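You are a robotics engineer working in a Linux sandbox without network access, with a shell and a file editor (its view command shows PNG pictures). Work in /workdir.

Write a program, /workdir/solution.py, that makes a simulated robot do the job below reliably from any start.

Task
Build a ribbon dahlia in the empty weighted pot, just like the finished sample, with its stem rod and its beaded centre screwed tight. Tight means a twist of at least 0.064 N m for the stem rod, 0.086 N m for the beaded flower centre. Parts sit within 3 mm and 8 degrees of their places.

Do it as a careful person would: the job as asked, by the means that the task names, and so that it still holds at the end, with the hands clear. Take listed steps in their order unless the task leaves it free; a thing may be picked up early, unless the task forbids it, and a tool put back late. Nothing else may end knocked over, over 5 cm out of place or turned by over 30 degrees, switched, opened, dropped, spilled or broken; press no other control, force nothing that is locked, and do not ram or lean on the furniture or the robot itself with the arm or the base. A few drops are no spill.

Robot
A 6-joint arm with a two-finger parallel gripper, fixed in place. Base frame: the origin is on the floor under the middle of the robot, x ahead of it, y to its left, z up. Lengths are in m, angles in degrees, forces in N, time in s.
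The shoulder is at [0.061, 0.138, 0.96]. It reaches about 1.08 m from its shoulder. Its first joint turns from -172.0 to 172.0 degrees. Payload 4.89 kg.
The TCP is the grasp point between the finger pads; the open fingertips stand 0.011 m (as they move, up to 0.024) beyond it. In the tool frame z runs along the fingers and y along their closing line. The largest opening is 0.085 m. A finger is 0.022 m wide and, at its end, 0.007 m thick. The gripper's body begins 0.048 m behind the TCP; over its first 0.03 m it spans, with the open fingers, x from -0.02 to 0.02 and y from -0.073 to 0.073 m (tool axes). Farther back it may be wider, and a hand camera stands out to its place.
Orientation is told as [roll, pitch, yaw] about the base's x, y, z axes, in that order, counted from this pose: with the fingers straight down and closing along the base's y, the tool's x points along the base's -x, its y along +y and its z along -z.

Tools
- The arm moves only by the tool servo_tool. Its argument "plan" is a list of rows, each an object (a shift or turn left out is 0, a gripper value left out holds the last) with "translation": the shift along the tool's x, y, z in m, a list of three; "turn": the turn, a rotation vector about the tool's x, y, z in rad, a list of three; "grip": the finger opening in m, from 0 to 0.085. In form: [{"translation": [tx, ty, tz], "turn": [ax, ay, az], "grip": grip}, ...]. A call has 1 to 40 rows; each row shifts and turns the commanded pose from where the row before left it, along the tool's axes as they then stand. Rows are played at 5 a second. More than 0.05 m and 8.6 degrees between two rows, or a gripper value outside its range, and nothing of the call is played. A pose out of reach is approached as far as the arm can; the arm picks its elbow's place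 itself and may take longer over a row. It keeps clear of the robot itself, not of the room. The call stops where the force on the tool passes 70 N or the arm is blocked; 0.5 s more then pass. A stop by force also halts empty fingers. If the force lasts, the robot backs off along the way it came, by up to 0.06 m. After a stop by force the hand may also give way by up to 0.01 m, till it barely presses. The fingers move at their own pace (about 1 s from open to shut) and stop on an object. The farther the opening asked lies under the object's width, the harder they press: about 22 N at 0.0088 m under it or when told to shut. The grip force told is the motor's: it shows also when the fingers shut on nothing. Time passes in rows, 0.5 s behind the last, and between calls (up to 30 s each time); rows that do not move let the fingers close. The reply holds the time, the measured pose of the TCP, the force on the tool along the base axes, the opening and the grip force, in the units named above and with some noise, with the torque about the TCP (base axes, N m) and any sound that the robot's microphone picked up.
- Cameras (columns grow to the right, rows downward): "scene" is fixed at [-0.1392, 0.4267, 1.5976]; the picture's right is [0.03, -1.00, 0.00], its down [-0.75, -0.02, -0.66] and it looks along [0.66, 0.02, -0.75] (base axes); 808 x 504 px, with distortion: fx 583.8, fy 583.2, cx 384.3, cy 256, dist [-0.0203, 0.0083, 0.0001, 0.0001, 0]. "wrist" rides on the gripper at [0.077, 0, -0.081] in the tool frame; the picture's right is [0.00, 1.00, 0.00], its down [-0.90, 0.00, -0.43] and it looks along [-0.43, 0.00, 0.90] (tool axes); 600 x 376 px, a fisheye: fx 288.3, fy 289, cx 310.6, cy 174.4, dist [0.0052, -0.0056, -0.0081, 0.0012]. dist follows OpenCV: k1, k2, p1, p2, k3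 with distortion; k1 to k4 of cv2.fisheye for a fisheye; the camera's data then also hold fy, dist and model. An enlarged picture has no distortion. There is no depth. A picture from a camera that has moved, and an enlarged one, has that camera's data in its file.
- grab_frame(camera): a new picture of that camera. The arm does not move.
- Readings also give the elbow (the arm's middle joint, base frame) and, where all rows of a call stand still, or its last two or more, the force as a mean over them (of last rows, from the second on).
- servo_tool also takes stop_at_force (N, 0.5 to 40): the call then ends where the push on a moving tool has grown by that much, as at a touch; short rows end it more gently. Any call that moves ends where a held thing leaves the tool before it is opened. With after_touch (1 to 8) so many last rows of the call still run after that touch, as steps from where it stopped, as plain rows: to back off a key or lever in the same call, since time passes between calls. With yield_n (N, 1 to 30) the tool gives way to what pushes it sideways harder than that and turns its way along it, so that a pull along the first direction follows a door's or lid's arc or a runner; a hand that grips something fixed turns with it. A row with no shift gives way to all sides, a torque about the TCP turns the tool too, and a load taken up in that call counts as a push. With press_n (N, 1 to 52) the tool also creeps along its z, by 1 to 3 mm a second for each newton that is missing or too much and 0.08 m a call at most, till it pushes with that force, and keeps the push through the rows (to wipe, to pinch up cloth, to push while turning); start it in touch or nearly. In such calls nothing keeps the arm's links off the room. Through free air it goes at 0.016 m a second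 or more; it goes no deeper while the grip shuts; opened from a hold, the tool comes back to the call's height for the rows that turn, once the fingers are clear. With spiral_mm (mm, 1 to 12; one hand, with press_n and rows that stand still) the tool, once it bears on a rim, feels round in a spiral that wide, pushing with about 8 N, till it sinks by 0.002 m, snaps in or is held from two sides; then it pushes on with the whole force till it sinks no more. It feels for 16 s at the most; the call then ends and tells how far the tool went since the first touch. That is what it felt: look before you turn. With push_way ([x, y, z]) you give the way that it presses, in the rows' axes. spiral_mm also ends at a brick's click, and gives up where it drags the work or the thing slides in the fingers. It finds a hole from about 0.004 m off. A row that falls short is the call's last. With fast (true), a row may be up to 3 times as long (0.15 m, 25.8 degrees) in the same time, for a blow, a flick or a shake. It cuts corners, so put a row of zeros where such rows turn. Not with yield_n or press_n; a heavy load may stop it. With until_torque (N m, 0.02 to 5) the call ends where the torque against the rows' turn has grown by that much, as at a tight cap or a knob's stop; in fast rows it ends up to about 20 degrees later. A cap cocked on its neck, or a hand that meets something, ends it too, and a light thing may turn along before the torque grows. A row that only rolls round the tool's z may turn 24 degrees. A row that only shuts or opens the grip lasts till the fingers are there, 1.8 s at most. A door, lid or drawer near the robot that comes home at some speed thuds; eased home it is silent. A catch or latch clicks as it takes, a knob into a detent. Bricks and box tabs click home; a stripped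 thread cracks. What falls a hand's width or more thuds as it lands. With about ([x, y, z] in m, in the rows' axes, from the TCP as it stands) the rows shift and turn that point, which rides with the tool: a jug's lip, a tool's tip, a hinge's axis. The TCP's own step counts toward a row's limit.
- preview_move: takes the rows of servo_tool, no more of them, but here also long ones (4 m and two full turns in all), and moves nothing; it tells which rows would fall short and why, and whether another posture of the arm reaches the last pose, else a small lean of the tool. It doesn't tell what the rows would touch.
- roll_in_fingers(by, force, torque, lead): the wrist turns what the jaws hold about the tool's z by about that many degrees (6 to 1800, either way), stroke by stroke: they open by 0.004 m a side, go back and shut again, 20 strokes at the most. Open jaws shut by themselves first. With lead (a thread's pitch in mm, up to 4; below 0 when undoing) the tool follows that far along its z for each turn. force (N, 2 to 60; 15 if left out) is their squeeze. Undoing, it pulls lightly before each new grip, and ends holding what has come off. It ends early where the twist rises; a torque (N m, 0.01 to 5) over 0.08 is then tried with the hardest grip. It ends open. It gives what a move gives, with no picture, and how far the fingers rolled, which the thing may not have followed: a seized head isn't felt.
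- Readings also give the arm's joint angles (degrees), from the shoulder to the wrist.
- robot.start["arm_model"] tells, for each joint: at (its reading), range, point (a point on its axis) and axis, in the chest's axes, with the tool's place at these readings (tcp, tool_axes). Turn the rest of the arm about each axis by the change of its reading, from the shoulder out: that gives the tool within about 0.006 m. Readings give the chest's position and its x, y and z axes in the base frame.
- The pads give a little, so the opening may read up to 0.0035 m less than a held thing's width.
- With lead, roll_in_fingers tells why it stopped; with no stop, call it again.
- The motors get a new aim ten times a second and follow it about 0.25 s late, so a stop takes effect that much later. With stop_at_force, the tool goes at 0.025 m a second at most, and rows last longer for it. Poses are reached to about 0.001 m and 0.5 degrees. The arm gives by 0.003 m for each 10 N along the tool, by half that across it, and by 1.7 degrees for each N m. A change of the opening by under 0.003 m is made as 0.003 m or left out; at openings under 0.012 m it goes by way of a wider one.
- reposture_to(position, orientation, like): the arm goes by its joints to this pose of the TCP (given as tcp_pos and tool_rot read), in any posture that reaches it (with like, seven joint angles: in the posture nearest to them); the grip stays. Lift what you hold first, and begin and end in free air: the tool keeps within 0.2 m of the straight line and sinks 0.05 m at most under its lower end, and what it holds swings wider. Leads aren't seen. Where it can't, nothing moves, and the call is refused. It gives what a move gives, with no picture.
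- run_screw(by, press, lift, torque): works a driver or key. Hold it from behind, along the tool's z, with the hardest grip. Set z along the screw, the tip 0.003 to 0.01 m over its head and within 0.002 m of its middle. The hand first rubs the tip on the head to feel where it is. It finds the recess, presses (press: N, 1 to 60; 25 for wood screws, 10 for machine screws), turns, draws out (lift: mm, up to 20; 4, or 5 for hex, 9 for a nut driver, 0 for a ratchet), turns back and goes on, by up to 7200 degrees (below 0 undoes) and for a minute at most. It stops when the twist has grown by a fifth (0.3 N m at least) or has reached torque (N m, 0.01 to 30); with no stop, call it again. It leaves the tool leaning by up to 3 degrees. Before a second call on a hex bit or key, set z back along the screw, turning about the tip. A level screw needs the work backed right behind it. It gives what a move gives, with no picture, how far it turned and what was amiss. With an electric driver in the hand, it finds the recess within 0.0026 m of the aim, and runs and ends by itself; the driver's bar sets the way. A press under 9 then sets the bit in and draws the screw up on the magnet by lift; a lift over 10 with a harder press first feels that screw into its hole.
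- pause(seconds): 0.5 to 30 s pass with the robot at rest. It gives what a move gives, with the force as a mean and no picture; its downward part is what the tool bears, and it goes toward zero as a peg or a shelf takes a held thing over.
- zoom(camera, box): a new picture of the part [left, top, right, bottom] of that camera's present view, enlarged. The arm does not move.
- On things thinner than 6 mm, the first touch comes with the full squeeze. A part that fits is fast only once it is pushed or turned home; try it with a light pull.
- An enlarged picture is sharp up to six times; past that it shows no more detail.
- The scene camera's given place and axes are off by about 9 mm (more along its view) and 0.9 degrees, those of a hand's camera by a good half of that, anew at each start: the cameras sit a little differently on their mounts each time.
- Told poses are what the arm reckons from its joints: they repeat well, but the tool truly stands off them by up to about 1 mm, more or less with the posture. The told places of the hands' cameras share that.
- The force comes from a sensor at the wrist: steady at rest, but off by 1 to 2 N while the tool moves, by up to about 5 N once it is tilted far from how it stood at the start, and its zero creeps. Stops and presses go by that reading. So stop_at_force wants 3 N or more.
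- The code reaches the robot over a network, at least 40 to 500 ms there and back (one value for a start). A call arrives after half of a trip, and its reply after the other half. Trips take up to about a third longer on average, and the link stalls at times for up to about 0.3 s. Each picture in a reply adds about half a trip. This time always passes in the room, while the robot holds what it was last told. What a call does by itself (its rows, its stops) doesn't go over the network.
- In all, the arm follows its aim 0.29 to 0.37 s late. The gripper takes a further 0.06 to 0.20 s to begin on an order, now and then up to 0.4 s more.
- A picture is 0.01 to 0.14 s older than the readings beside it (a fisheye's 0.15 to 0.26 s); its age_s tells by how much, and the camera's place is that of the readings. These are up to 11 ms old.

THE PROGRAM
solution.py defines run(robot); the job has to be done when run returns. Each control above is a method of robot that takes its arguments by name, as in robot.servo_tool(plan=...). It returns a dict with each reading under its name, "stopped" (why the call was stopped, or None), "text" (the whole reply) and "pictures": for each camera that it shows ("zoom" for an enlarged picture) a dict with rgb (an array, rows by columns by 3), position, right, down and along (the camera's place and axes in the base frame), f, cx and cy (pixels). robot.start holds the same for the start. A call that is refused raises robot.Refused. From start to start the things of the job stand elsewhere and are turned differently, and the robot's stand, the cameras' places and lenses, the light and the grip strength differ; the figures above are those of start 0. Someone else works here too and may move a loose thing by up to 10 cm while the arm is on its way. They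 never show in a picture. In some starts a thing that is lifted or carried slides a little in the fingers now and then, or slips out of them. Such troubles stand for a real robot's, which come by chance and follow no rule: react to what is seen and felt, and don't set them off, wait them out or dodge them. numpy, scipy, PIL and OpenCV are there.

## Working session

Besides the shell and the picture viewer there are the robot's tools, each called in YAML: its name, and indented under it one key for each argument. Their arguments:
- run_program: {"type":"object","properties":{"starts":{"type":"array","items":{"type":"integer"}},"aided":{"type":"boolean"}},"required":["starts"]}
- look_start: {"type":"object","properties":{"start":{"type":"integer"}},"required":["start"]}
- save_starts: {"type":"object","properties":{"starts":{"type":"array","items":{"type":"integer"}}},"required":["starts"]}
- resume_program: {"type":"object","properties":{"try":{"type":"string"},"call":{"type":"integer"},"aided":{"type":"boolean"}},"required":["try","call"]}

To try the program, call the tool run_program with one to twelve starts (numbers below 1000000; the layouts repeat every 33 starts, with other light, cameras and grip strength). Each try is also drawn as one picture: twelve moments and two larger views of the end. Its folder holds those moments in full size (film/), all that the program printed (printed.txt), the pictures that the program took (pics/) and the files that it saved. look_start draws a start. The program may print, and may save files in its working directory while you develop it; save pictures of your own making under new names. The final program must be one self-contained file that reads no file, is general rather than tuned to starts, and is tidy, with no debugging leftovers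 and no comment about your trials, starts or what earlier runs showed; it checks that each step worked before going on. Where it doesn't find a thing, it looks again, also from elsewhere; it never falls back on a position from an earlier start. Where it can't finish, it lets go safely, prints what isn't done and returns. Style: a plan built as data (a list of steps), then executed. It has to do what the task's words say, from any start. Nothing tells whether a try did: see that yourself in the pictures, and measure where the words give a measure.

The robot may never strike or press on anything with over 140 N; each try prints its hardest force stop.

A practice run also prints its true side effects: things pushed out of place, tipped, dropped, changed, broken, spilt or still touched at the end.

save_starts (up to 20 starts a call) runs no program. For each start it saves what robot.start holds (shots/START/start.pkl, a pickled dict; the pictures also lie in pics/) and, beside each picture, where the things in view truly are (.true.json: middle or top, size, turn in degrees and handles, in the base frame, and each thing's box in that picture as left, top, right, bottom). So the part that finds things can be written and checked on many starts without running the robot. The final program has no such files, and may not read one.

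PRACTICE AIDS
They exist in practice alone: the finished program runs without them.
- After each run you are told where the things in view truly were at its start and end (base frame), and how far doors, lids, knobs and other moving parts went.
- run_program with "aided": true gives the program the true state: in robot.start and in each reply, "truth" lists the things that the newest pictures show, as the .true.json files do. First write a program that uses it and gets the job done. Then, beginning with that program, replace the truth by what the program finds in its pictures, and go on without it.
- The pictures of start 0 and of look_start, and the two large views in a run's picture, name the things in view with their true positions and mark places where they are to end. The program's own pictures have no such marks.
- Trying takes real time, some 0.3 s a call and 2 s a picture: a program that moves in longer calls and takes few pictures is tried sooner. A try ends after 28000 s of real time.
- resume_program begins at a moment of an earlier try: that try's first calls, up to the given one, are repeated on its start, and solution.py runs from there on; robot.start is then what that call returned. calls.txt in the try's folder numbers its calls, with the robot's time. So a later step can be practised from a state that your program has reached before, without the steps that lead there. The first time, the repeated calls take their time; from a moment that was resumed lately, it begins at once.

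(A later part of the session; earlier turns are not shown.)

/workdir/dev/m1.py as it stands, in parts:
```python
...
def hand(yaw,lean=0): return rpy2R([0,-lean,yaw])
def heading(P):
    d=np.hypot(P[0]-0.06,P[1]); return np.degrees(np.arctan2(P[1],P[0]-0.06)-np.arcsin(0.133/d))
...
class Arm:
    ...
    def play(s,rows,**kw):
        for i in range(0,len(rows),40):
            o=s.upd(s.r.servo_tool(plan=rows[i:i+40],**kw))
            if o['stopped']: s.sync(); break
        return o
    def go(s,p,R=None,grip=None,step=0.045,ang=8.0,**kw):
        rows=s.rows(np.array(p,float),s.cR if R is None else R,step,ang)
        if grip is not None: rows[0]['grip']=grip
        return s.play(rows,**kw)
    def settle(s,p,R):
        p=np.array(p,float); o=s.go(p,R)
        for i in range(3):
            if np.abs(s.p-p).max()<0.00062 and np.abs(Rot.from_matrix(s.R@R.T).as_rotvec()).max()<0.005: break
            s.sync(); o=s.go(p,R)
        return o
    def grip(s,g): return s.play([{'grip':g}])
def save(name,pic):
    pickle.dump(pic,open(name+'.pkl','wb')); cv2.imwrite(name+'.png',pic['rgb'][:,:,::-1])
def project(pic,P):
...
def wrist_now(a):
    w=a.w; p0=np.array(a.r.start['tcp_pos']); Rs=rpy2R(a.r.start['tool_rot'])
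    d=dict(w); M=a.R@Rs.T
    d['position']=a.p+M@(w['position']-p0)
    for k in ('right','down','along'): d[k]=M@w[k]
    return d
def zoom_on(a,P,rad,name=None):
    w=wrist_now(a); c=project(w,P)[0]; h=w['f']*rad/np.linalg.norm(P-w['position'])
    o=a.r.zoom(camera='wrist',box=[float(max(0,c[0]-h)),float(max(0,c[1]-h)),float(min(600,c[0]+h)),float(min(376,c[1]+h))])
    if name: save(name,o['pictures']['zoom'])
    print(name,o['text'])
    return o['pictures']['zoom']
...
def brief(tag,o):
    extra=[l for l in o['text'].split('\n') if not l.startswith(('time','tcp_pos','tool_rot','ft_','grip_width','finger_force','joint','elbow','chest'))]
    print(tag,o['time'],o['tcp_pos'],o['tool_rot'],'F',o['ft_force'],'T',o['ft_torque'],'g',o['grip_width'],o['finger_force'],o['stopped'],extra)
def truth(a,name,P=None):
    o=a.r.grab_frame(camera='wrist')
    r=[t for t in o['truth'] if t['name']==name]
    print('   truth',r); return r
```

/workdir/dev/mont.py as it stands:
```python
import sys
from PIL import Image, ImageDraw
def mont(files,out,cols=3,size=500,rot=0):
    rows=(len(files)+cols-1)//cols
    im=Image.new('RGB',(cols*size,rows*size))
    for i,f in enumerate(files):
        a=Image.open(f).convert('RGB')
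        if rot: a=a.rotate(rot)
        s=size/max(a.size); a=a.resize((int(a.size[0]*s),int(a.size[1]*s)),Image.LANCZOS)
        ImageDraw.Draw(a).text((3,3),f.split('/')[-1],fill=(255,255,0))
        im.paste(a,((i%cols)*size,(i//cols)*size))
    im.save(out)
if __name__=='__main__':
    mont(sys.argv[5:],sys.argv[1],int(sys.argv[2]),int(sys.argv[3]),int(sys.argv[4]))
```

View /workdir/view/a.png

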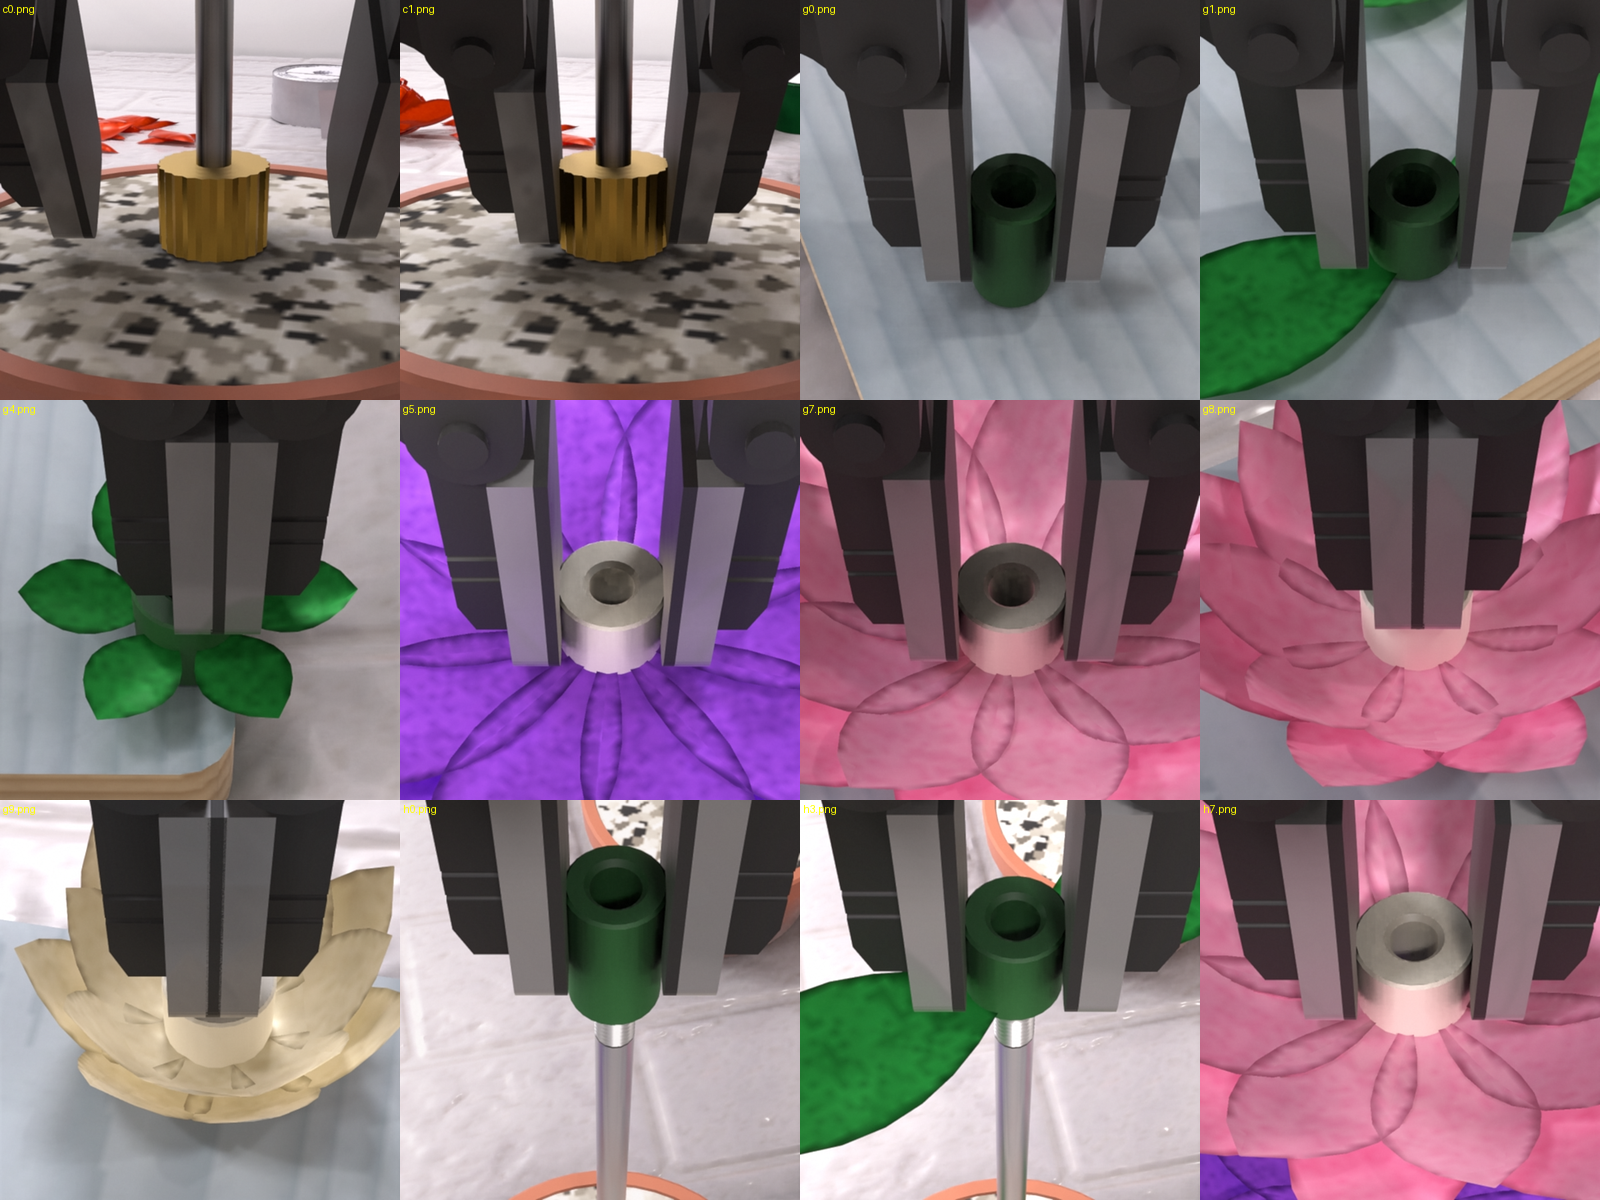

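```bash
cd /workdir; cat dev/m1.py > solution.py; cat >> solution.py <<'EOF'
def run(robot):
    a=Arm(robot)
    def tr(name,P,fn):
        w=wrist_now(a); c=project(w,P)[0]; h=w['f']*0.045/np.linalg.norm(P-w['position'])
        o=robot.zoom(camera='wrist',box=[float(max(0,c[0]-h)),float(max(0,c[1]-h)),float(min(600,c[0]+h)),float(min(376,c[1]+h))]); save(fn,o['pictures']['zoom'])
        t=[t for t in o['truth'] if t['name']==name]
        print('    ',[(x['centre'],x['yaw'],x['tilt'],x['foot_top_z']) for x in t]); return t[0] if t else None
    T={t['name']:t for t in robot.start['truth']}
    k=0
    for name,W,yaws in (('calyx',0.06,(0,30,15)),('small petal ring',0.085,(0,22.5,11)),('smallest petal ring',0.066,(0,13,26))):
        t=T[name]
        for dy in yaws:
            P=np.array(t['centre']); per={'calyx':60,'small petal ring':45,'smallest petal ring':360/7}[name]
            h=heading(P); y=h+(t['yaw']+90+dy-h+per/2)%per-per/2; R=hand(y)
            if dy==0: a.go([a.p[0],a.p[1],0.9]); a.go([P[0],P[1],0.9],R,grip=W)
            a.settle([P[0],P[1],0.835],R)
            o=a.go([P[0],P[1],0.778+0.005+(0.018 if W>0.08 else 0.022)],R,step=0.004,stop_at_force=4); brief('%s %s down'%(name,dy),o)
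            z=a.p[2]
            brief('grip',a.grip(0))
            brief('lift',a.go([P[0],P[1],z+0.03],R,step=0.01))
            tr(name,P+[0,0,0.03],'k%d'%k); k+=1
            a.go([P[0],P[1],z+0.001],R,step=0.01); a.grip(W); a.go([P[0],P[1],0.84],R)
            t=tr(name,P,'x') or t
EOF
```

```text
(no output)
```

run_program:
  starts: [2]
  aided: true

```text
start 2: the program ran to its end; ended at 148 s after 88 calls; force stops 0; side effects: none; picture: runs/012_start2/film.png
truly, at the start (base frame, m): weighted pot middle [0.592, 0.507, 0.786], turned -44.0 degrees; stem sleeve middle [0.594, 0.359, 0.789], turned -46.0 degrees; leaf collar middle [0.683, 0.25, 0.785], turned -46.0 degrees; stem sleeve middle [0.628, 0.322, 0.789], turned -46.0 degrees; leaf collar middle [0.759, 0.24, 0.785], turned -46.0 degrees; calyx middle [0.407, 0.481, 0.785], turned 133.0 degrees; largest petal ring middle [0.274, 0.765, 0.785], turned 25.0 degrees; large petal ring middle [0.499, 0.605, 0.787], turned -48.0 degrees; medium petal ring middle [0.681, 0.405, 0.789], turned -46.0 degrees; small petal ring middle [0.77, 0.327, 0.79], turned -46.0 degrees; smallest petal ring middle [0.429, 0.688, 0.789], turned 144.0 degrees; stem rod middle [0.85, 0.258, 0.862], turned -46.0 degrees; beaded flower centre middle [0.76, 0.171, 0.792], turned -46.0 degrees; stem parts board middle [0.72, 0.306, 0.769], turned -46.0 degrees
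truly, at the end (base frame, m): weighted pot middle [0.592, 0.507, 0.786], turned -44.0 degrees; stem sleeve middle [0.594, 0.359, 0.789], turned -46.0 degrees; leaf collar middle [0.683, 0.25, 0.785], turned -46.0 degrees; stem sleeve middle [0.628, 0.322, 0.789], turned -46.0 degrees; leaf collar middle [0.759, 0.24, 0.785], turned -46.0 degrees; calyx middle [0.407, 0.479, 0.785], turned 132.0 degrees; largest petal ring middle [0.274, 0.765, 0.785], turned 25.0 degrees; large petal ring middle [0.499, 0.605, 0.787], turned -48.0 degrees; medium petal ring middle [0.681, 0.405, 0.789], turned -46.0 degrees; small petal ring middle [0.769, 0.327, 0.79], turned -46.0 degrees; smallest petal ring middle [0.425, 0.689, 0.789], turned 144.0 degrees; stem rod middle [0.85, 0.258, 0.862], turned -46.0 degrees; beaded flower centre middle [0.76, 0.171, 0.792], turned -46.0 degrees; petal board middle [0.361, 0.643, 0.769], turned -49.0 degrees; flower heart middle [0.351, 0.887, 0.766], turned 38.0 degrees; flower heart middle [0.402, 0.893, 0.766], turned 45.0 degrees
8] T [0.04, -0.01, 0.01] g 0.0852 0.1 None []
grip 74.7 [0.7699, 0.3274, 0.8013] [-0.2, -0.2, 21.4] F [-0.5, -0.3, 3.2] T [0.03, -0.06, 0.01] g 0.0676 24.5 None ['mean force: [-0.2, -0.26, 1.99]']
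lift 76.4 [0.7695, 0.3273, 0.8307] [-0.2, -0.2, 21.4] F [-0.3, -0.3, -0.5] T [0.04, -0.06, -0.02] g 0.0676 24.0 None []
     [([0.769, 0.327, 0.819], -46.0, 0, [0.807, 0.832])]
     [([0.77, 0.327, 0.79], -46.0, 0, [0.778, 0.802])]
small petal ring 11 down 86.9 [0.77, 0.3272, 0.8009] [0.1, 0.0, 10.0] F [-0.2, -0.3, 0.6] T [0.04, -0.04, 0.01] g 0.0852 0.0 None []
grip 89.2 [0.7701, 0.3272, 0.8014] [0.0, -0.1, 10.0] F [-0.1, -0.4, 3.1] T [0.04, -0.01, 0.02] g 0.0744 25.1 None ['mean force: [-0.22, -0.42, 1.96]']
lift 90.9 [0.7695, 0.3271, 0.8311] [0.1, -0.1, 10.0] F [0.0, 0.0, -0.4] T [0.01, -0.03, -0.02] g 0.0744 24.4 None []
     [([0.769, 0.327, 0.82], -46.0, 1, [0.807, 0.832])]
     [([0.769, 0.327, 0.79], -46.0, 0, [0.778, 0.802])]
smallest petal ring 0 down 107.7 [0.4295, 0.688, 0.8055] [-0.1, -0.1, 28.0] F [-0.1, -0.4, 0.7] T [0.05, -0.04, 0.0] g 0.066 0.1 None []
grip 110.0 [0.4296, 0.688, 0.8052] [-0.1, -0.1, 28.0] F [-0.3, -0.4, 0.5] T [0.05, -0.04, 0.0] g 0.0512 24.6 None ['mean force: [-0.1, -0.37, 0.52]']
lift 111.9 [0.4295, 0.6877, 0.8362] [-0.1, -0.1, 28.0] F [0.0, -0.3, -0.3] T [0.03, -0.02, -0.01] g 0.0512 24.5 None []
     [([0.428, 0.69, 0.82], 143.0, 1, [0.808, 0.832])]
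     [([0.427, 0.689, 0.789], 143.0, 0, [0.778, 0.8])]
smallest petal ring 13 down 122.1 [0.4277, 0.6894, 0.8055] [-0.1, -0.1, 40.1] F [0.0, -0.3, 0.6] T [0.03, -0.02, 0.0] g 0.0656 0.0 None []
grip 124.4 [0.4277, 0.6895, 0.8059] [-0.1, -0.1, 40.1] F [0.0, -0.3, 0.7] T [0.02, -0.02, 0.0] g 0.0524 24.8 None ['mean force: [0.01, -0.26, 0.69]']
lift 126.3 [0.4276, 0.6893, 0.8361] [-0.1, -0.1, 40.1] F [-0.1, -0.2, -0.6] T [0.03, -0.04, -0.01] g 0.0524 24.9 None []
     [([0.426, 0.69, 0.819], 144.0, 1, [0.807, 0.831])]
     [([0.425, 0.689, 0.789], 144.0, 0, [0.778, 0.8])]
smallest petal ring 26 down 137.9 [0.4246, 0.6884, 0.8053] [-0.1, -0.1, 54.3] F [0.0, 0.1, 0.5] T [-0.02, -0.01, 0.01] g 0.066 0.2 None []
grip 140.2 [0.4247, 0.6886, 0.8053] [0.0, 0.2, 54.3] F [-0.4, -0.1, 0.2] T [0.01, -0.08, -0.01] g 0.0512 24.6 None ['mean force: [-0.22, -0.08, 0.45]']
lift 142.0 [0.4245, 0.6886, 0.836] [0.0, 0.2, 54.3] F [-0.1, -0.1, -0.4] T [0.01, -0.05, -0.02] g 0.0512 24.6 None []
     [([0.425, 0.689, 0.82], 144.0, 1, [0.808, 0.832])]
     [([0.425, 0.689, 0.789], 144.0, 0, [0.778, 0.8])]
```

```bash
cd /workdir; cd runs/012*; cat printed.txt | sed "s/'size': [^]]*], //; s/'mean force[^]]*]'//" | grep -v "times; it" | cut -c1-170;  python3 ../../dev/mont.py ../../view/a.png 3 450 180 k?.png
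```

```text
calyx 0 down 8.4 [0.4071, 0.4809, 0.8056] [0.0, -0.1, 42.9] F [-0.1, 0.1, 0.7] T [-0.02, -0.02, 0.02] g 0.0604 0.1 None []
grip 10.7 [0.4072, 0.481, 0.806] [0.1, -0.1, 42.9] F [-0.1, -0.1, 3.2] T [0.0, 0.01, 0.03] g 0.048 25.3 None []
lift 12.6 [0.4073, 0.4808, 0.836] [0.0, -0.1, 42.9] F [-0.5, -0.1, -0.3] T [0.01, -0.08, 0.0] g 0.048 24.4 None []
     [([0.407, 0.48, 0.815], 133.0, 0, [0.808, 0.823])]
     [([0.407, 0.48, 0.785], 133.0, 0, [0.778, 0.793])]
calyx 30 down 23.2 [0.4067, 0.4802, 0.8055] [0.0, -0.1, 13.1] F [0.2, 0.1, 0.3] T [-0.03, 0.02, 0.01] g 0.0596 0.0 None []
grip 25.5 [0.4067, 0.4802, 0.8058] [0.0, -0.1, 13.1] F [0.1, 0.1, 0.5] T [-0.02, 0.02, 0.01] g 0.0412 24.5 None []
lift 27.4 [0.4069, 0.4802, 0.8357] [0.0, -0.1, 13.1] F [0.1, 0.0, 0.0] T [-0.01, 0.0, 0.0] g 0.0412 24.3 None []
     [([0.408, 0.48, 0.816], 133.0, 0, [0.808, 0.823])]
     [([0.407, 0.48, 0.785], 133.0, 0, [0.778, 0.793])]
calyx 15 down 38.5 [0.4073, 0.4801, 0.8055] [0.1, -0.1, 58.0] F [0.2, -0.3, 0.4] T [0.04, 0.01, 0.01] g 0.06 0.1 None []
grip 41.1 [0.4074, 0.4801, 0.8058] [0.1, -0.1, 58.0] F [-0.3, -0.2, 0.5] T [0.03, -0.05, 0.01] g 0.046 24.5 None []
lift 42.9 [0.4075, 0.4803, 0.8365] [0.1, -0.2, 58.0] F [-0.1, -0.2, -0.5] T [0.04, -0.02, -0.01] g 0.046 24.9 None []
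     [([0.407, 0.479, 0.816], 133.0, 0, [0.808, 0.824])]
     [([0.407, 0.479, 0.785], 132.0, 0, [0.778, 0.793])]
small petal ring 0 down 57.5 [0.7702, 0.3268, 0.801] [0.3, 0.0, -0.8] F [0.1, -0.1, 0.7] T [0.03, -0.01, 0.0] g 0.0852 0.0 None []
grip 59.9 [0.7702, 0.3269, 0.8013] [0.3, -0.1, -0.8] F [0.2, -0.1, 0.8] T [0.01, 0.01, 0.01] g 0.0756 25.4 None []
lift 61.7 [0.77, 0.3271, 0.8316] [0.3, -0.1, -0.8] F [0.0, -0.5, -0.6] T [0.06, -0.02, -0.01] g 0.0756 25.3 None []
     [([0.77, 0.327, 0.821], -46.0, 1, [0.808, 0.833])]
     [([0.77, 0.327, 0.79], -46.0, 0, [0.778, 0.802])]
small petal ring 22.5 down 72.4 [0.7698, 0.3274, 0.8009] [-0.2, -0.1, 21.4] F [0.0, -0.3, 0.8] T [0.04, -0.01, 0.01] g 0.0852 0.1 None []
grip 74.7 [0.7699, 0.3274, 0.8013] [-0.2, -0.2, 21.4] F [-0.5, -0.3, 3.2] T [0.03, -0.06, 0.01] g 0.0676 24.5 None []
lift 76.4 [0.7695, 0.3273, 0.8307] [-0.2, -0.2, 21.4] F [-0.3, -0.3, -0.5] T [0.04, -0.06, -0.02] g 0.0676 24.0 None []
     [([0.769, 0.327, 0.819], -46.0, 0, [0.807, 0.832])]
     [([0.77, 0.327, 0.79], -46.0, 0, [0.778, 0.802])]
small petal ring 11 down 86.9 [0.77, 0.3272, 0.8009] [0.1, 0.0, 10.0] F [-0.2, -0.3, 0.6] T [0.04, -0.04, 0.01] g 0.0852 0.0 None []
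grip 89.2 [0.7701, 0.3272, 0.8014] [0.0, -0.1, 10.0] F [-0.1, -0.4, 3.1] T [0.04, -0.01, 0.02] g 0.0744 25.1 None []
lift 90.9 [0.7695, 0.3271, 0.8311] [0.1, -0.1, 10.0] F [0.0, 0.0, -0.4] T [0.01, -0.03, -0.02] g 0.0744 24.4 None []
     [([0.769, 0.327, 0.82], -46.0, 1, [0.807, 0.832])]
     [([0.769, 0.327, 0.79], -46.0, 0, [0.778, 0.802])]
smallest petal ring 0 down 107.7 [0.4295, 0.688, 0.8055] [-0.1, -0.1, 28.0] F [-0.1, -0.4, 0.7] T [0.05, -0.04, 0.0] g 0.066 0.1 None []
grip 110.0 [0.4296, 0.688, 0.8052] [-0.1, -0.1, 28.0] F [-0.3, -0.4, 0.5] T [0.05, -0.04, 0.0] g 0.0512 24.6 None []
lift 111.9 [0.4295, 0.6877, 0.8362] [-0.1, -0.1, 28.0] F [0.0, -0.3, -0.3] T [0.03, -0.02, -0.01] g 0.0512 24.5 None []
     [([0.428, 0.69, 0.82], 143.0, 1, [0.808, 0.832])]
     [([0.427, 0.689, 0.789], 143.0, 0, [0.778, 0.8])]
smallest petal ring 13 down 122.1 [0.4277, 0.6894, 0.8055] [-0.1, -0.1, 40.1] F [0.0, -0.3, 0.6] T [0.03, -0.02, 0.0] g 0.0656 0.0 None []
grip 124.4 [0.4277, 0.6895, 0.8059] [-0.1, -0.1, 40.1] F [0.0, -0.3, 0.7] T [0.02, -0.02, 0.0] g 0.0524 24.8 None []
lift 126.3 [0.4276, 0.6893, 0.8361] [-0.1, -0.1, 40.1] F [-0.1, -0.2, -0.6] T [0.03, -0.04, -0.01] g 0.0524 24.9 None []
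     [([0.426, 0.69, 0.819], 144.0, 1, [0.807, 0.831])]
     [([0.425, 0.689, 0.789], 144.0, 0, [0.778, 0.8])]
smallest petal ring 26 down 137.9 [0.4246, 0.6884, 0.8053] [-0.1, -0.1, 54.3] F [0.0, 0.1, 0.5] T [-0.02, -0.01, 0.01] g 0.066 0.2 None []
grip 140.2 [0.4247, 0.6886, 0.8053] [0.0, 0.2, 54.3] F [-0.4, -0.1, 0.2] T [0.01, -0.08, -0.01] g 0.0512 24.6 None []
lift 142.0 [0.4245, 0.6886, 0.836] [0.0, 0.2, 54.3] F [-0.1, -0.1, -0.4] T [0.01, -0.05, -0.02] g 0.0512 24.6 None []
     [([0.425, 0.689, 0.82], 144.0, 1, [0.808, 0.832])]
     [([0.425, 0.689, 0.789], 144.0, 0, [0.778, 0.8])]
```

View /workdir/view/a.png

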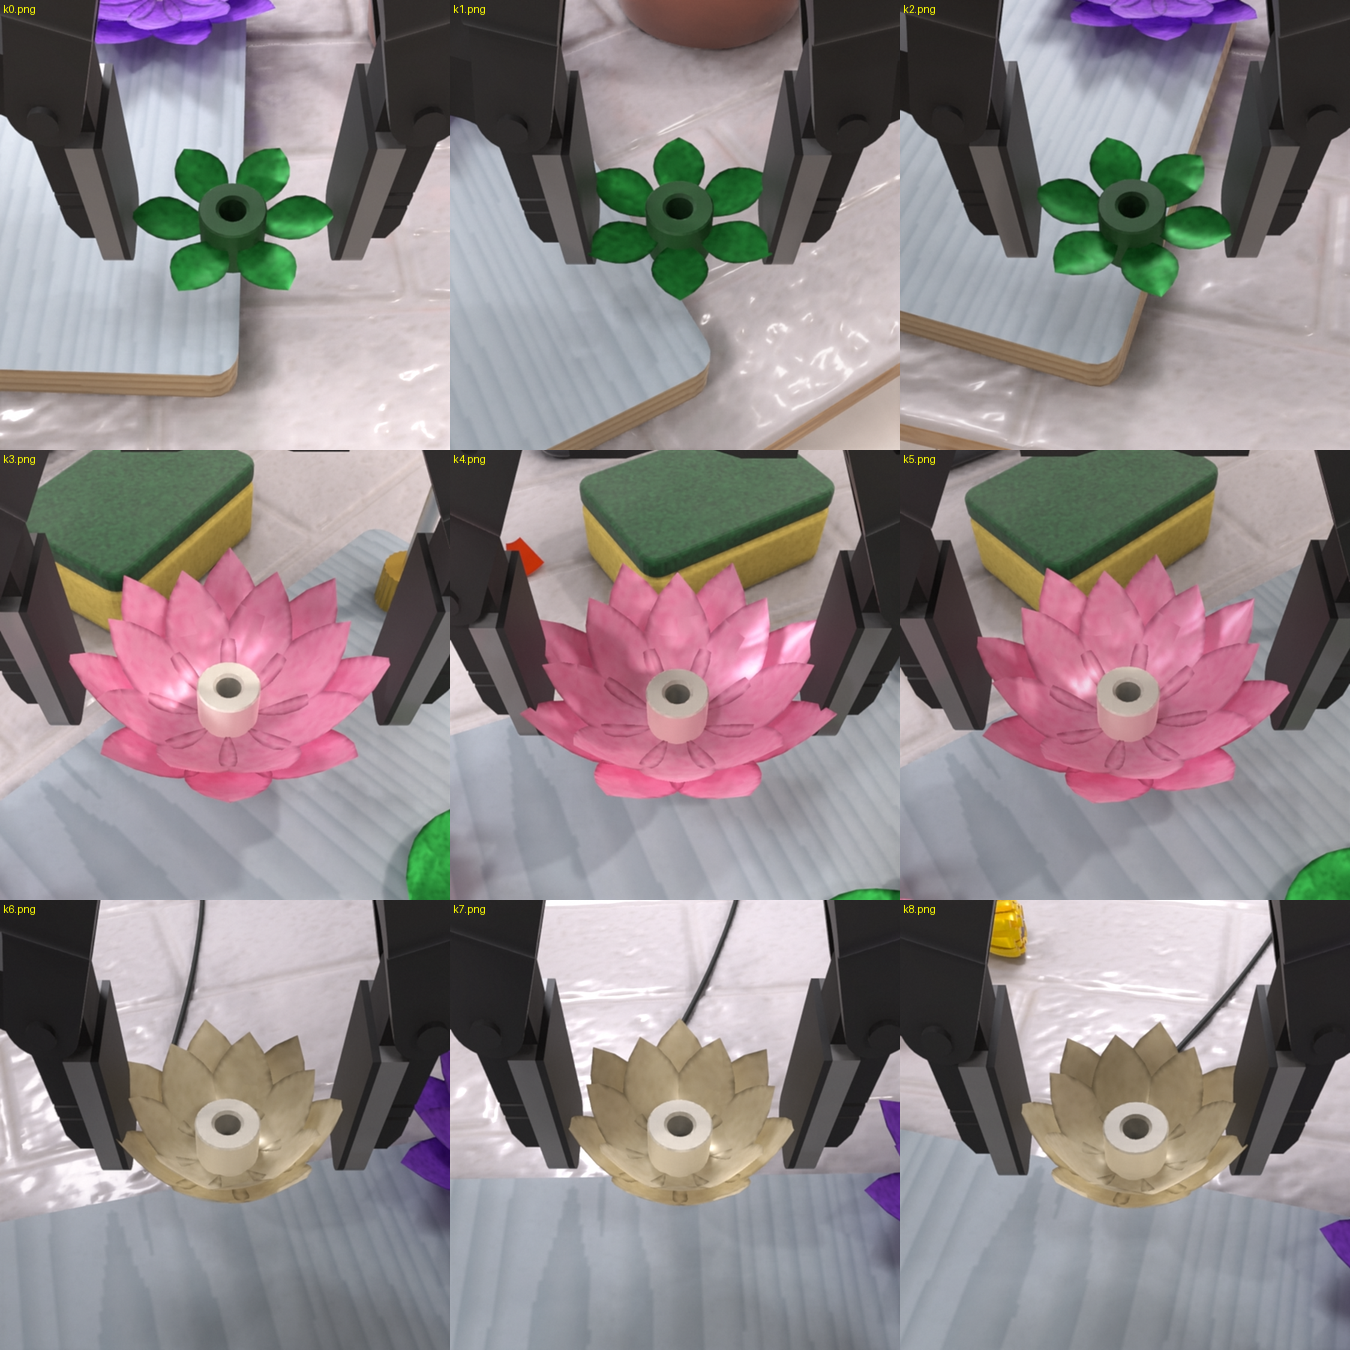

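```bash
cd /workdir; cat dev/m1.py > solution.py; cat >> solution.py <<'EOF'
def tw(a): return -a.T@a.R[:,2]
def stroke(a,axis,deg,yaw0,lean,z,press=0.0025,**kw):
    p=np.array([axis[0],axis[1],z]); ang=23 if lean==0 else 8.4
    rows=a.rows(p,hand(yaw0+deg/2,lean),ang=ang)+[{},{'grip':0.0}]+a.rows(p-[0,0,press],a.cR)
    o=a.play(rows); t0=tw(a); f0=a.F[2]
    o=a.play(a.rows(a.cp,hand(yaw0,lean),ang=ang)+a.rows(a.cp,hand(yaw0-deg/2,lean),ang=ang),**kw)
    print('  stroke %.1f'%o['time'],o['tcp_pos'],o['tool_rot'],'tw %.3f %.3f'%(t0,tw(a)),f0,o['ft_force'],o['ft_torque'],o['grip_width'],(o['stopped'] or '')[:50])
    return o
def back(a,axis,z,yaw0,lean,g):
    a.play(a.rows(np.array([axis[0],axis[1],z]),a.cR)+[{'grip':g}]+a.rows(np.array([axis[0],axis[1],z]),hand(yaw0,lean),ang=23 if lean==0 else 8.4))
def run(robot):
    a=Arm(robot)
    pot=np.array([0.5918,0.5069,0.0]); h=heading(pot)
    P=np.array([0.76,0.171,0.792]); R=hand(heading(P))
    a.go([P[0],P[1],1.04],R,grip=0.04); a.go(P+[0,0,0.08],R); zoom_on(a,P,0.025,'b0')
    brief('at',a.settle([P[0],P[1],0.789+0.024],R)); brief('grip',a.grip(0)); zoom_on(a,P,0.025,'b1')
    dz=a.p[2]-0.778
    a.go([P[0],P[1],1.05],R); a.go([pot[0],pot[1],1.05],hand(h)); R=hand(h+140); a.go([pot[0],pot[1],1.05],R)
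    brief('over',a.settle([pot[0],pot[1],0.988+0.003+dz],R)); zoom_on(a,pot+[0,0,1.0],0.025,'b2')
    brief('touch',a.go([pot[0],pot[1],0.988-0.01+dz],R,step=0.001,stop_at_force=3)); print(dz)
    truth(a,'beaded flower centre')
    z=a.p[2]
    for i in range(11):
        o=stroke(a,pot,280,h,0,z,until_torque=0.12)
        truth(a,'beaded flower centre')
        if o['stopped']: truth(a,'stem rod');truth(a,'weighted pot')
        if not o['stopped']: z-=280/360*0.001
        back(a,pot,z,h,0,0.036)
    zoom_on(a,pot+[0,0,1.0],0.025,'b3')
EOF
```

```text
(no output)
```

resume_program:
  try: "runs/009_start2"
  call: 46
  aided: true

```text
start 2: the program ran to its end; ended at 292 s after 71 calls; force stops 0; side effects: none; picture: runs/013_start2/film.png
truly, at the start (base frame, m): weighted pot middle [0.592, 0.507, 0.786], turned -44.0 degrees; stem sleeve middle [0.594, 0.359, 0.789], turned -46.0 degrees; leaf collar middle [0.683, 0.25, 0.785], turned -46.0 degrees; stem sleeve middle [0.628, 0.322, 0.789], turned -46.0 degrees; leaf collar middle [0.759, 0.24, 0.785], turned -46.0 degrees; calyx middle [0.407, 0.481, 0.785], turned 133.0 degrees; largest petal ring middle [0.274, 0.765, 0.785], turned 25.0 degrees; large petal ring middle [0.499, 0.605, 0.787], turned -48.0 degrees; medium petal ring middle [0.681, 0.405, 0.789], turned -46.0 degrees; small petal ring middle [0.77, 0.327, 0.79], turned -46.0 degrees; smallest petal ring middle [0.429, 0.688, 0.789], turned 144.0 degrees; stem rod middle [0.85, 0.258, 0.862], turned -46.0 degrees; beaded flower centre middle [0.76, 0.171, 0.792], turned -46.0 degrees; stem parts board middle [0.72, 0.306, 0.769], turned -46.0 degrees
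truly, at the end (base frame, m): weighted pot middle [0.592, 0.507, 0.786], turned -64.0 degrees; stem sleeve middle [0.594, 0.359, 0.789], turned -46.0 degrees; leaf collar middle [0.683, 0.25, 0.785], turned -46.0 degrees; stem sleeve middle [0.628, 0.322, 0.789], turned -46.0 degrees; leaf collar middle [0.759, 0.24, 0.785], turned -46.0 degrees; calyx middle [0.407, 0.481, 0.785], turned 133.0 degrees; largest petal ring middle [0.274, 0.765, 0.785], turned 25.0 degrees; large petal ring middle [0.499, 0.605, 0.787], turned -48.0 degrees; medium petal ring middle [0.681, 0.405, 0.789], turned -46.0 degrees; small petal ring middle [0.77, 0.327, 0.79], turned -46.0 degrees; smallest petal ring middle [0.429, 0.688, 0.789], turned 144.0 degrees; stem rod middle [0.592, 0.507, 0.896], turned 104.0 degrees; beaded flower centre middle [0.592, 0.507, 0.993], turned 100.0 degrees; finished dahlia middle [0.797, 0.59, 0.884], turned -67.0 degrees; stem parts board middle [0.72, 0.306, 0.769], turned -46.0 degrees; petal board middle [0.361, 0.643, 0.769], turned -49.0 degrees
0244 stopped in row 12: the torque grew by the amount a
   truth [{'name': 'beaded flower centre', 'centre': [0.592, 0.507, 0.993], 'size': [0.025, 0.025, 0.028], 'yaw': 117.0, 'tilt': 0, 'foot_top_z': [0.979, 1.007]}]
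   truth [{'name': 'stem rod', 'centre': [0.592, 0.507, 0.896], 'size': [0.019, 0.019, 0.184], 'yaw': 121.0, 'tilt': 0, 'foot_top_z': [0.804, 0.988]}]
   truth [{'name': 'weighted pot', 'centre': [0.592, 0.507, 0.786], 'size': [0.106, 0.106, 0.052], 'yaw': -47.0, 'tilt': 0, 'foot_top_z': [0.76, 0.812]}]
  stroke 265.1 [0.5916, 0.507, 1.0136] [0.0, -0.1, 155.4] tw 0.010 -0.050 3.5 [-0.2, -0.2, 1.2] [0.03, -0.06, -0.05] 0.0244 stopped in row 3: the torque grew by the amount as
   truth [{'name': 'beaded flower centre', 'centre': [0.592, 0.507, 0.993], 'size': [0.025, 0.025, 0.028], 'yaw': 111.0, 'tilt': 0, 'foot_top_z': [0.979, 1.007]}]
   truth [{'name': 'stem rod', 'centre': [0.592, 0.507, 0.896], 'size': [0.019, 0.019, 0.184], 'yaw': 109.0, 'tilt': 0, 'foot_top_z': [0.804, 0.988]}]
   truth [{'name': 'weighted pot', 'centre': [0.592, 0.507, 0.786], 'size': [0.106, 0.106, 0.052], 'yaw': -61.0, 'tilt': 0, 'foot_top_z': [0.76, 0.812]}]
  stroke 275.6 [0.5915, 0.5067, 1.0146] [-0.2, -0.1, 158.3] tw -0.000 -0.050 5.8 [0.1, 0.3, -0.1] [0.0, -0.06, -0.05] 0.0244 stopped in row 3: the torque grew by the amount as
   truth [{'name': 'beaded flower centre', 'centre': [0.592, 0.507, 0.993], 'size': [0.025, 0.025, 0.028], 'yaw': 106.0, 'tilt': 0, 'foot_top_z': [0.979, 1.007]}]
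   truth [{'name': 'stem rod', 'centre': [0.592, 0.507, 0.896], 'size': [0.019, 0.019, 0.184], 'yaw': 105.0, 'tilt': 0, 'foot_top_z': [0.804, 0.988]}]
   truth [{'name': 'weighted pot', 'centre': [0.592, 0.507, 0.786], 'size': [0.106, 0.106, 0.052], 'yaw': -64.0, 'tilt': 0, 'foot_top_z': [0.76, 0.812]}]
  stroke 286.0 [0.5917, 0.5066, 1.0149] [0.0, 0.2, 163.2] tw 0.000 -0.110 5.7 [0.0, 0.2, 0.2] [0.0, -0.06, -0.11] 0.0244 stopped in row 3: the torque grew by the amount as
   truth [{'name': 'beaded flower centre', 'centre': [0.592, 0.507, 0.993], 'size': [0.025, 0.025, 0.028], 'yaw': 100.0, 'tilt': 0, 'foot_top_z': [0.979, 1.007]}]
   truth [{'name': 'stem rod', 'centre': [0.592, 0.507, 0.896], 'size': [0.019, 0.019, 0.184], 'yaw': 104.0, 'tilt': 0, 'foot_top_z': [0.804, 0.988]}]
   truth [{'name': 'weighted pot', 'centre': [0.592, 0.507, 0.786], 'size': [0.106, 0.106, 0.052], 'yaw': -64.0, 'tilt': 0, 'foot_top_z': [0.76, 0.812]}]
b3 4.70 times; it has an f, cx and cy of its own
```

```bash
cd /workdir; cd runs/013*; cat printed.txt | sed "s/'size': [^]]*], //; s/'mean force[^]]*]'//" | grep -v "times; it" | cut -c1-190;  python3 ../../dev/mont.py ../../view/a.png 4 400 180 b?.png
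```

```text
at 146.6 [0.7604, 0.1711, 0.813] [0.2, 0.2, 2.9] F [0.0, 0.2, 0.4] T [-0.03, -0.02, 0.01] g 0.04 0.1 None []
grip 148.3 [0.7604, 0.1711, 0.8131] [-0.3, -0.1, 2.9] F [0.1, 0.3, 0.3] T [-0.07, 0.0, 0.0] g 0.0244 25.2 None []
over 164.2 [0.5916, 0.5069, 1.0262] [-0.3, -0.1, 173.6] F [-0.1, -0.2, -0.1] T [0.03, -0.04, 0.01] g 0.0244 25.0 None []
touch 167.5 [0.5914, 0.5071, 1.0198] [-0.3, -0.1, 173.6] F [-1.5, -0.1, -0.1] T [-0.03, -0.03, 0.01] g 0.0244 24.8 stopped in row 8: the force on the tool changed by as much as was asked; th
0.03510000000000002
   truth [{'name': 'beaded flower centre', 'centre': [0.592, 0.507, 0.999], 'yaw': 124.0, 'tilt': 0, 'foot_top_z': [0.985, 1.013]}]
  stroke 174.1 [0.5916, 0.5064, 1.019] [-0.1, -0.1, -107.3] tw 0.010 0.020 4.1 [-1.5, 0.0, 2.8] [0.06, 0.2, 0.02] 0.0244 
   truth [{'name': 'beaded flower centre', 'centre': [0.592, 0.507, 0.998], 'yaw': -157.0, 'tilt': 0, 'foot_top_z': [0.984, 1.012]}]
  stroke 185.7 [0.592, 0.507, 1.0193] [0.0, 0.1, -106.8] tw 0.010 0.020 5.9 [-0.6, 1.5, 4.1] [0.04, -0.01, 0.02] 0.0244 
   truth [{'name': 'beaded flower centre', 'centre': [0.592, 0.506, 0.997], 'yaw': -77.0, 'tilt': 0, 'foot_top_z': [0.983, 1.011]}]
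  stroke 197.4 [0.5919, 0.5071, 1.0183] [0.1, 0.1, -107.0] tw -0.010 0.020 5.8 [-0.6, -0.4, 3.5] [-0.06, -0.03, 0.02] 0.0244 
   truth [{'name': 'beaded flower centre', 'centre': [0.592, 0.507, 0.997], 'yaw': 3.0, 'tilt': 0, 'foot_top_z': [0.982, 1.011]}]
  stroke 209.1 [0.592, 0.5072, 1.0176] [0.1, 0.0, -106.8] tw 0.010 0.010 6.0 [-0.7, 0.6, 3.9] [0.1, 0.05, 0.01] 0.024 
   truth [{'name': 'beaded flower centre', 'centre': [0.592, 0.507, 0.996], 'yaw': 83.0, 'tilt': 0, 'foot_top_z': [0.982, 1.01]}]
  stroke 220.8 [0.5922, 0.5069, 1.0163] [0.1, 0.0, -106.9] tw 0.020 0.010 4.1 [-0.9, -0.7, 3.7] [-0.01, -0.03, 0.01] 0.0244 
   truth [{'name': 'beaded flower centre', 'centre': [0.592, 0.507, 0.995], 'yaw': 163.0, 'tilt': 0, 'foot_top_z': [0.981, 1.009]}]
  stroke 232.7 [0.5919, 0.5073, 1.0152] [0.2, 0.1, -106.9] tw -0.000 0.010 4.4 [-0.3, 0.1, 3.6] [-0.06, -0.06, 0.01] 0.024 
   truth [{'name': 'beaded flower centre', 'centre': [0.592, 0.507, 0.994], 'yaw': -117.0, 'tilt': 0, 'foot_top_z': [0.98, 1.008]}]
  stroke 244.2 [0.5921, 0.5072, 1.0149] [0.0, 0.0, -106.8] tw 0.010 0.020 6.2 [-1.3, 1.1, 3.8] [0.04, -0.07, 0.02] 0.0244 
   truth [{'name': 'beaded flower centre', 'centre': [0.592, 0.507, 0.993], 'yaw': -37.0, 'tilt': 0, 'foot_top_z': [0.979, 1.007]}]
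  stroke 255.2 [0.5917, 0.5071, 1.0141] [0.0, 0.0, -35.8] tw 0.010 -0.110 6.0 [0.7, 0.3, 0.5] [-0.02, -0.03, -0.11] 0.0244 stopped in row 12: the torque grew by the amount a
   truth [{'name': 'beaded flower centre', 'centre': [0.592, 0.507, 0.993], 'yaw': 117.0, 'tilt': 0, 'foot_top_z': [0.979, 1.007]}]
   truth [{'name': 'stem rod', 'centre': [0.592, 0.507, 0.896], 'yaw': 121.0, 'tilt': 0, 'foot_top_z': [0.804, 0.988]}]
   truth [{'name': 'weighted pot', 'centre': [0.592, 0.507, 0.786], 'yaw': -47.0, 'tilt': 0, 'foot_top_z': [0.76, 0.812]}]
  stroke 265.1 [0.5916, 0.507, 1.0136] [0.0, -0.1, 155.4] tw 0.010 -0.050 3.5 [-0.2, -0.2, 1.2] [0.03, -0.06, -0.05] 0.0244 stopped in row 3: the torque grew by the amount as
   truth [{'name': 'beaded flower centre', 'centre': [0.592, 0.507, 0.993], 'yaw': 111.0, 'tilt': 0, 'foot_top_z': [0.979, 1.007]}]
   truth [{'name': 'stem rod', 'centre': [0.592, 0.507, 0.896], 'yaw': 109.0, 'tilt': 0, 'foot_top_z': [0.804, 0.988]}]
   truth [{'name': 'weighted pot', 'centre': [0.592, 0.507, 0.786], 'yaw': -61.0, 'tilt': 0, 'foot_top_z': [0.76, 0.812]}]
  stroke 275.6 [0.5915, 0.5067, 1.0146] [-0.2, -0.1, 158.3] tw -0.000 -0.050 5.8 [0.1, 0.3, -0.1] [0.0, -0.06, -0.05] 0.0244 stopped in row 3: the torque grew by the amount as
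   truth [{'name': 'beaded flower centre', 'centre': [0.592, 0.507, 0.993], 'yaw': 106.0, 'tilt': 0, 'foot_top_z': [0.979, 1.007]}]
   truth [{'name': 'stem rod', 'centre': [0.592, 0.507, 0.896], 'yaw': 105.0, 'tilt': 0, 'foot_top_z': [0.804, 0.988]}]
   truth [{'name': 'weighted pot', 'centre': [0.592, 0.507, 0.786], 'yaw': -64.0, 'tilt': 0, 'foot_top_z': [0.76, 0.812]}]
  stroke 286.0 [0.5917, 0.5066, 1.0149] [0.0, 0.2, 163.2] tw 0.000 -0.110 5.7 [0.0, 0.2, 0.2] [0.0, -0.06, -0.11] 0.0244 stopped in row 3: the torque grew by the amount as
   truth [{'name': 'beaded flower centre', 'centre': [0.592, 0.507, 0.993], 'yaw': 100.0, 'tilt': 0, 'foot_top_z': [0.979, 1.007]}]
   truth [{'name': 'stem rod', 'centre': [0.592, 0.507, 0.896], 'yaw': 104.0, 'tilt': 0, 'foot_top_z': [0.804, 0.988]}]
   truth [{'name': 'weighted pot', 'centre': [0.592, 0.507, 0.786], 'yaw': -64.0, 'tilt': 0, 'foot_top_z': [0.76, 0.812]}]
```

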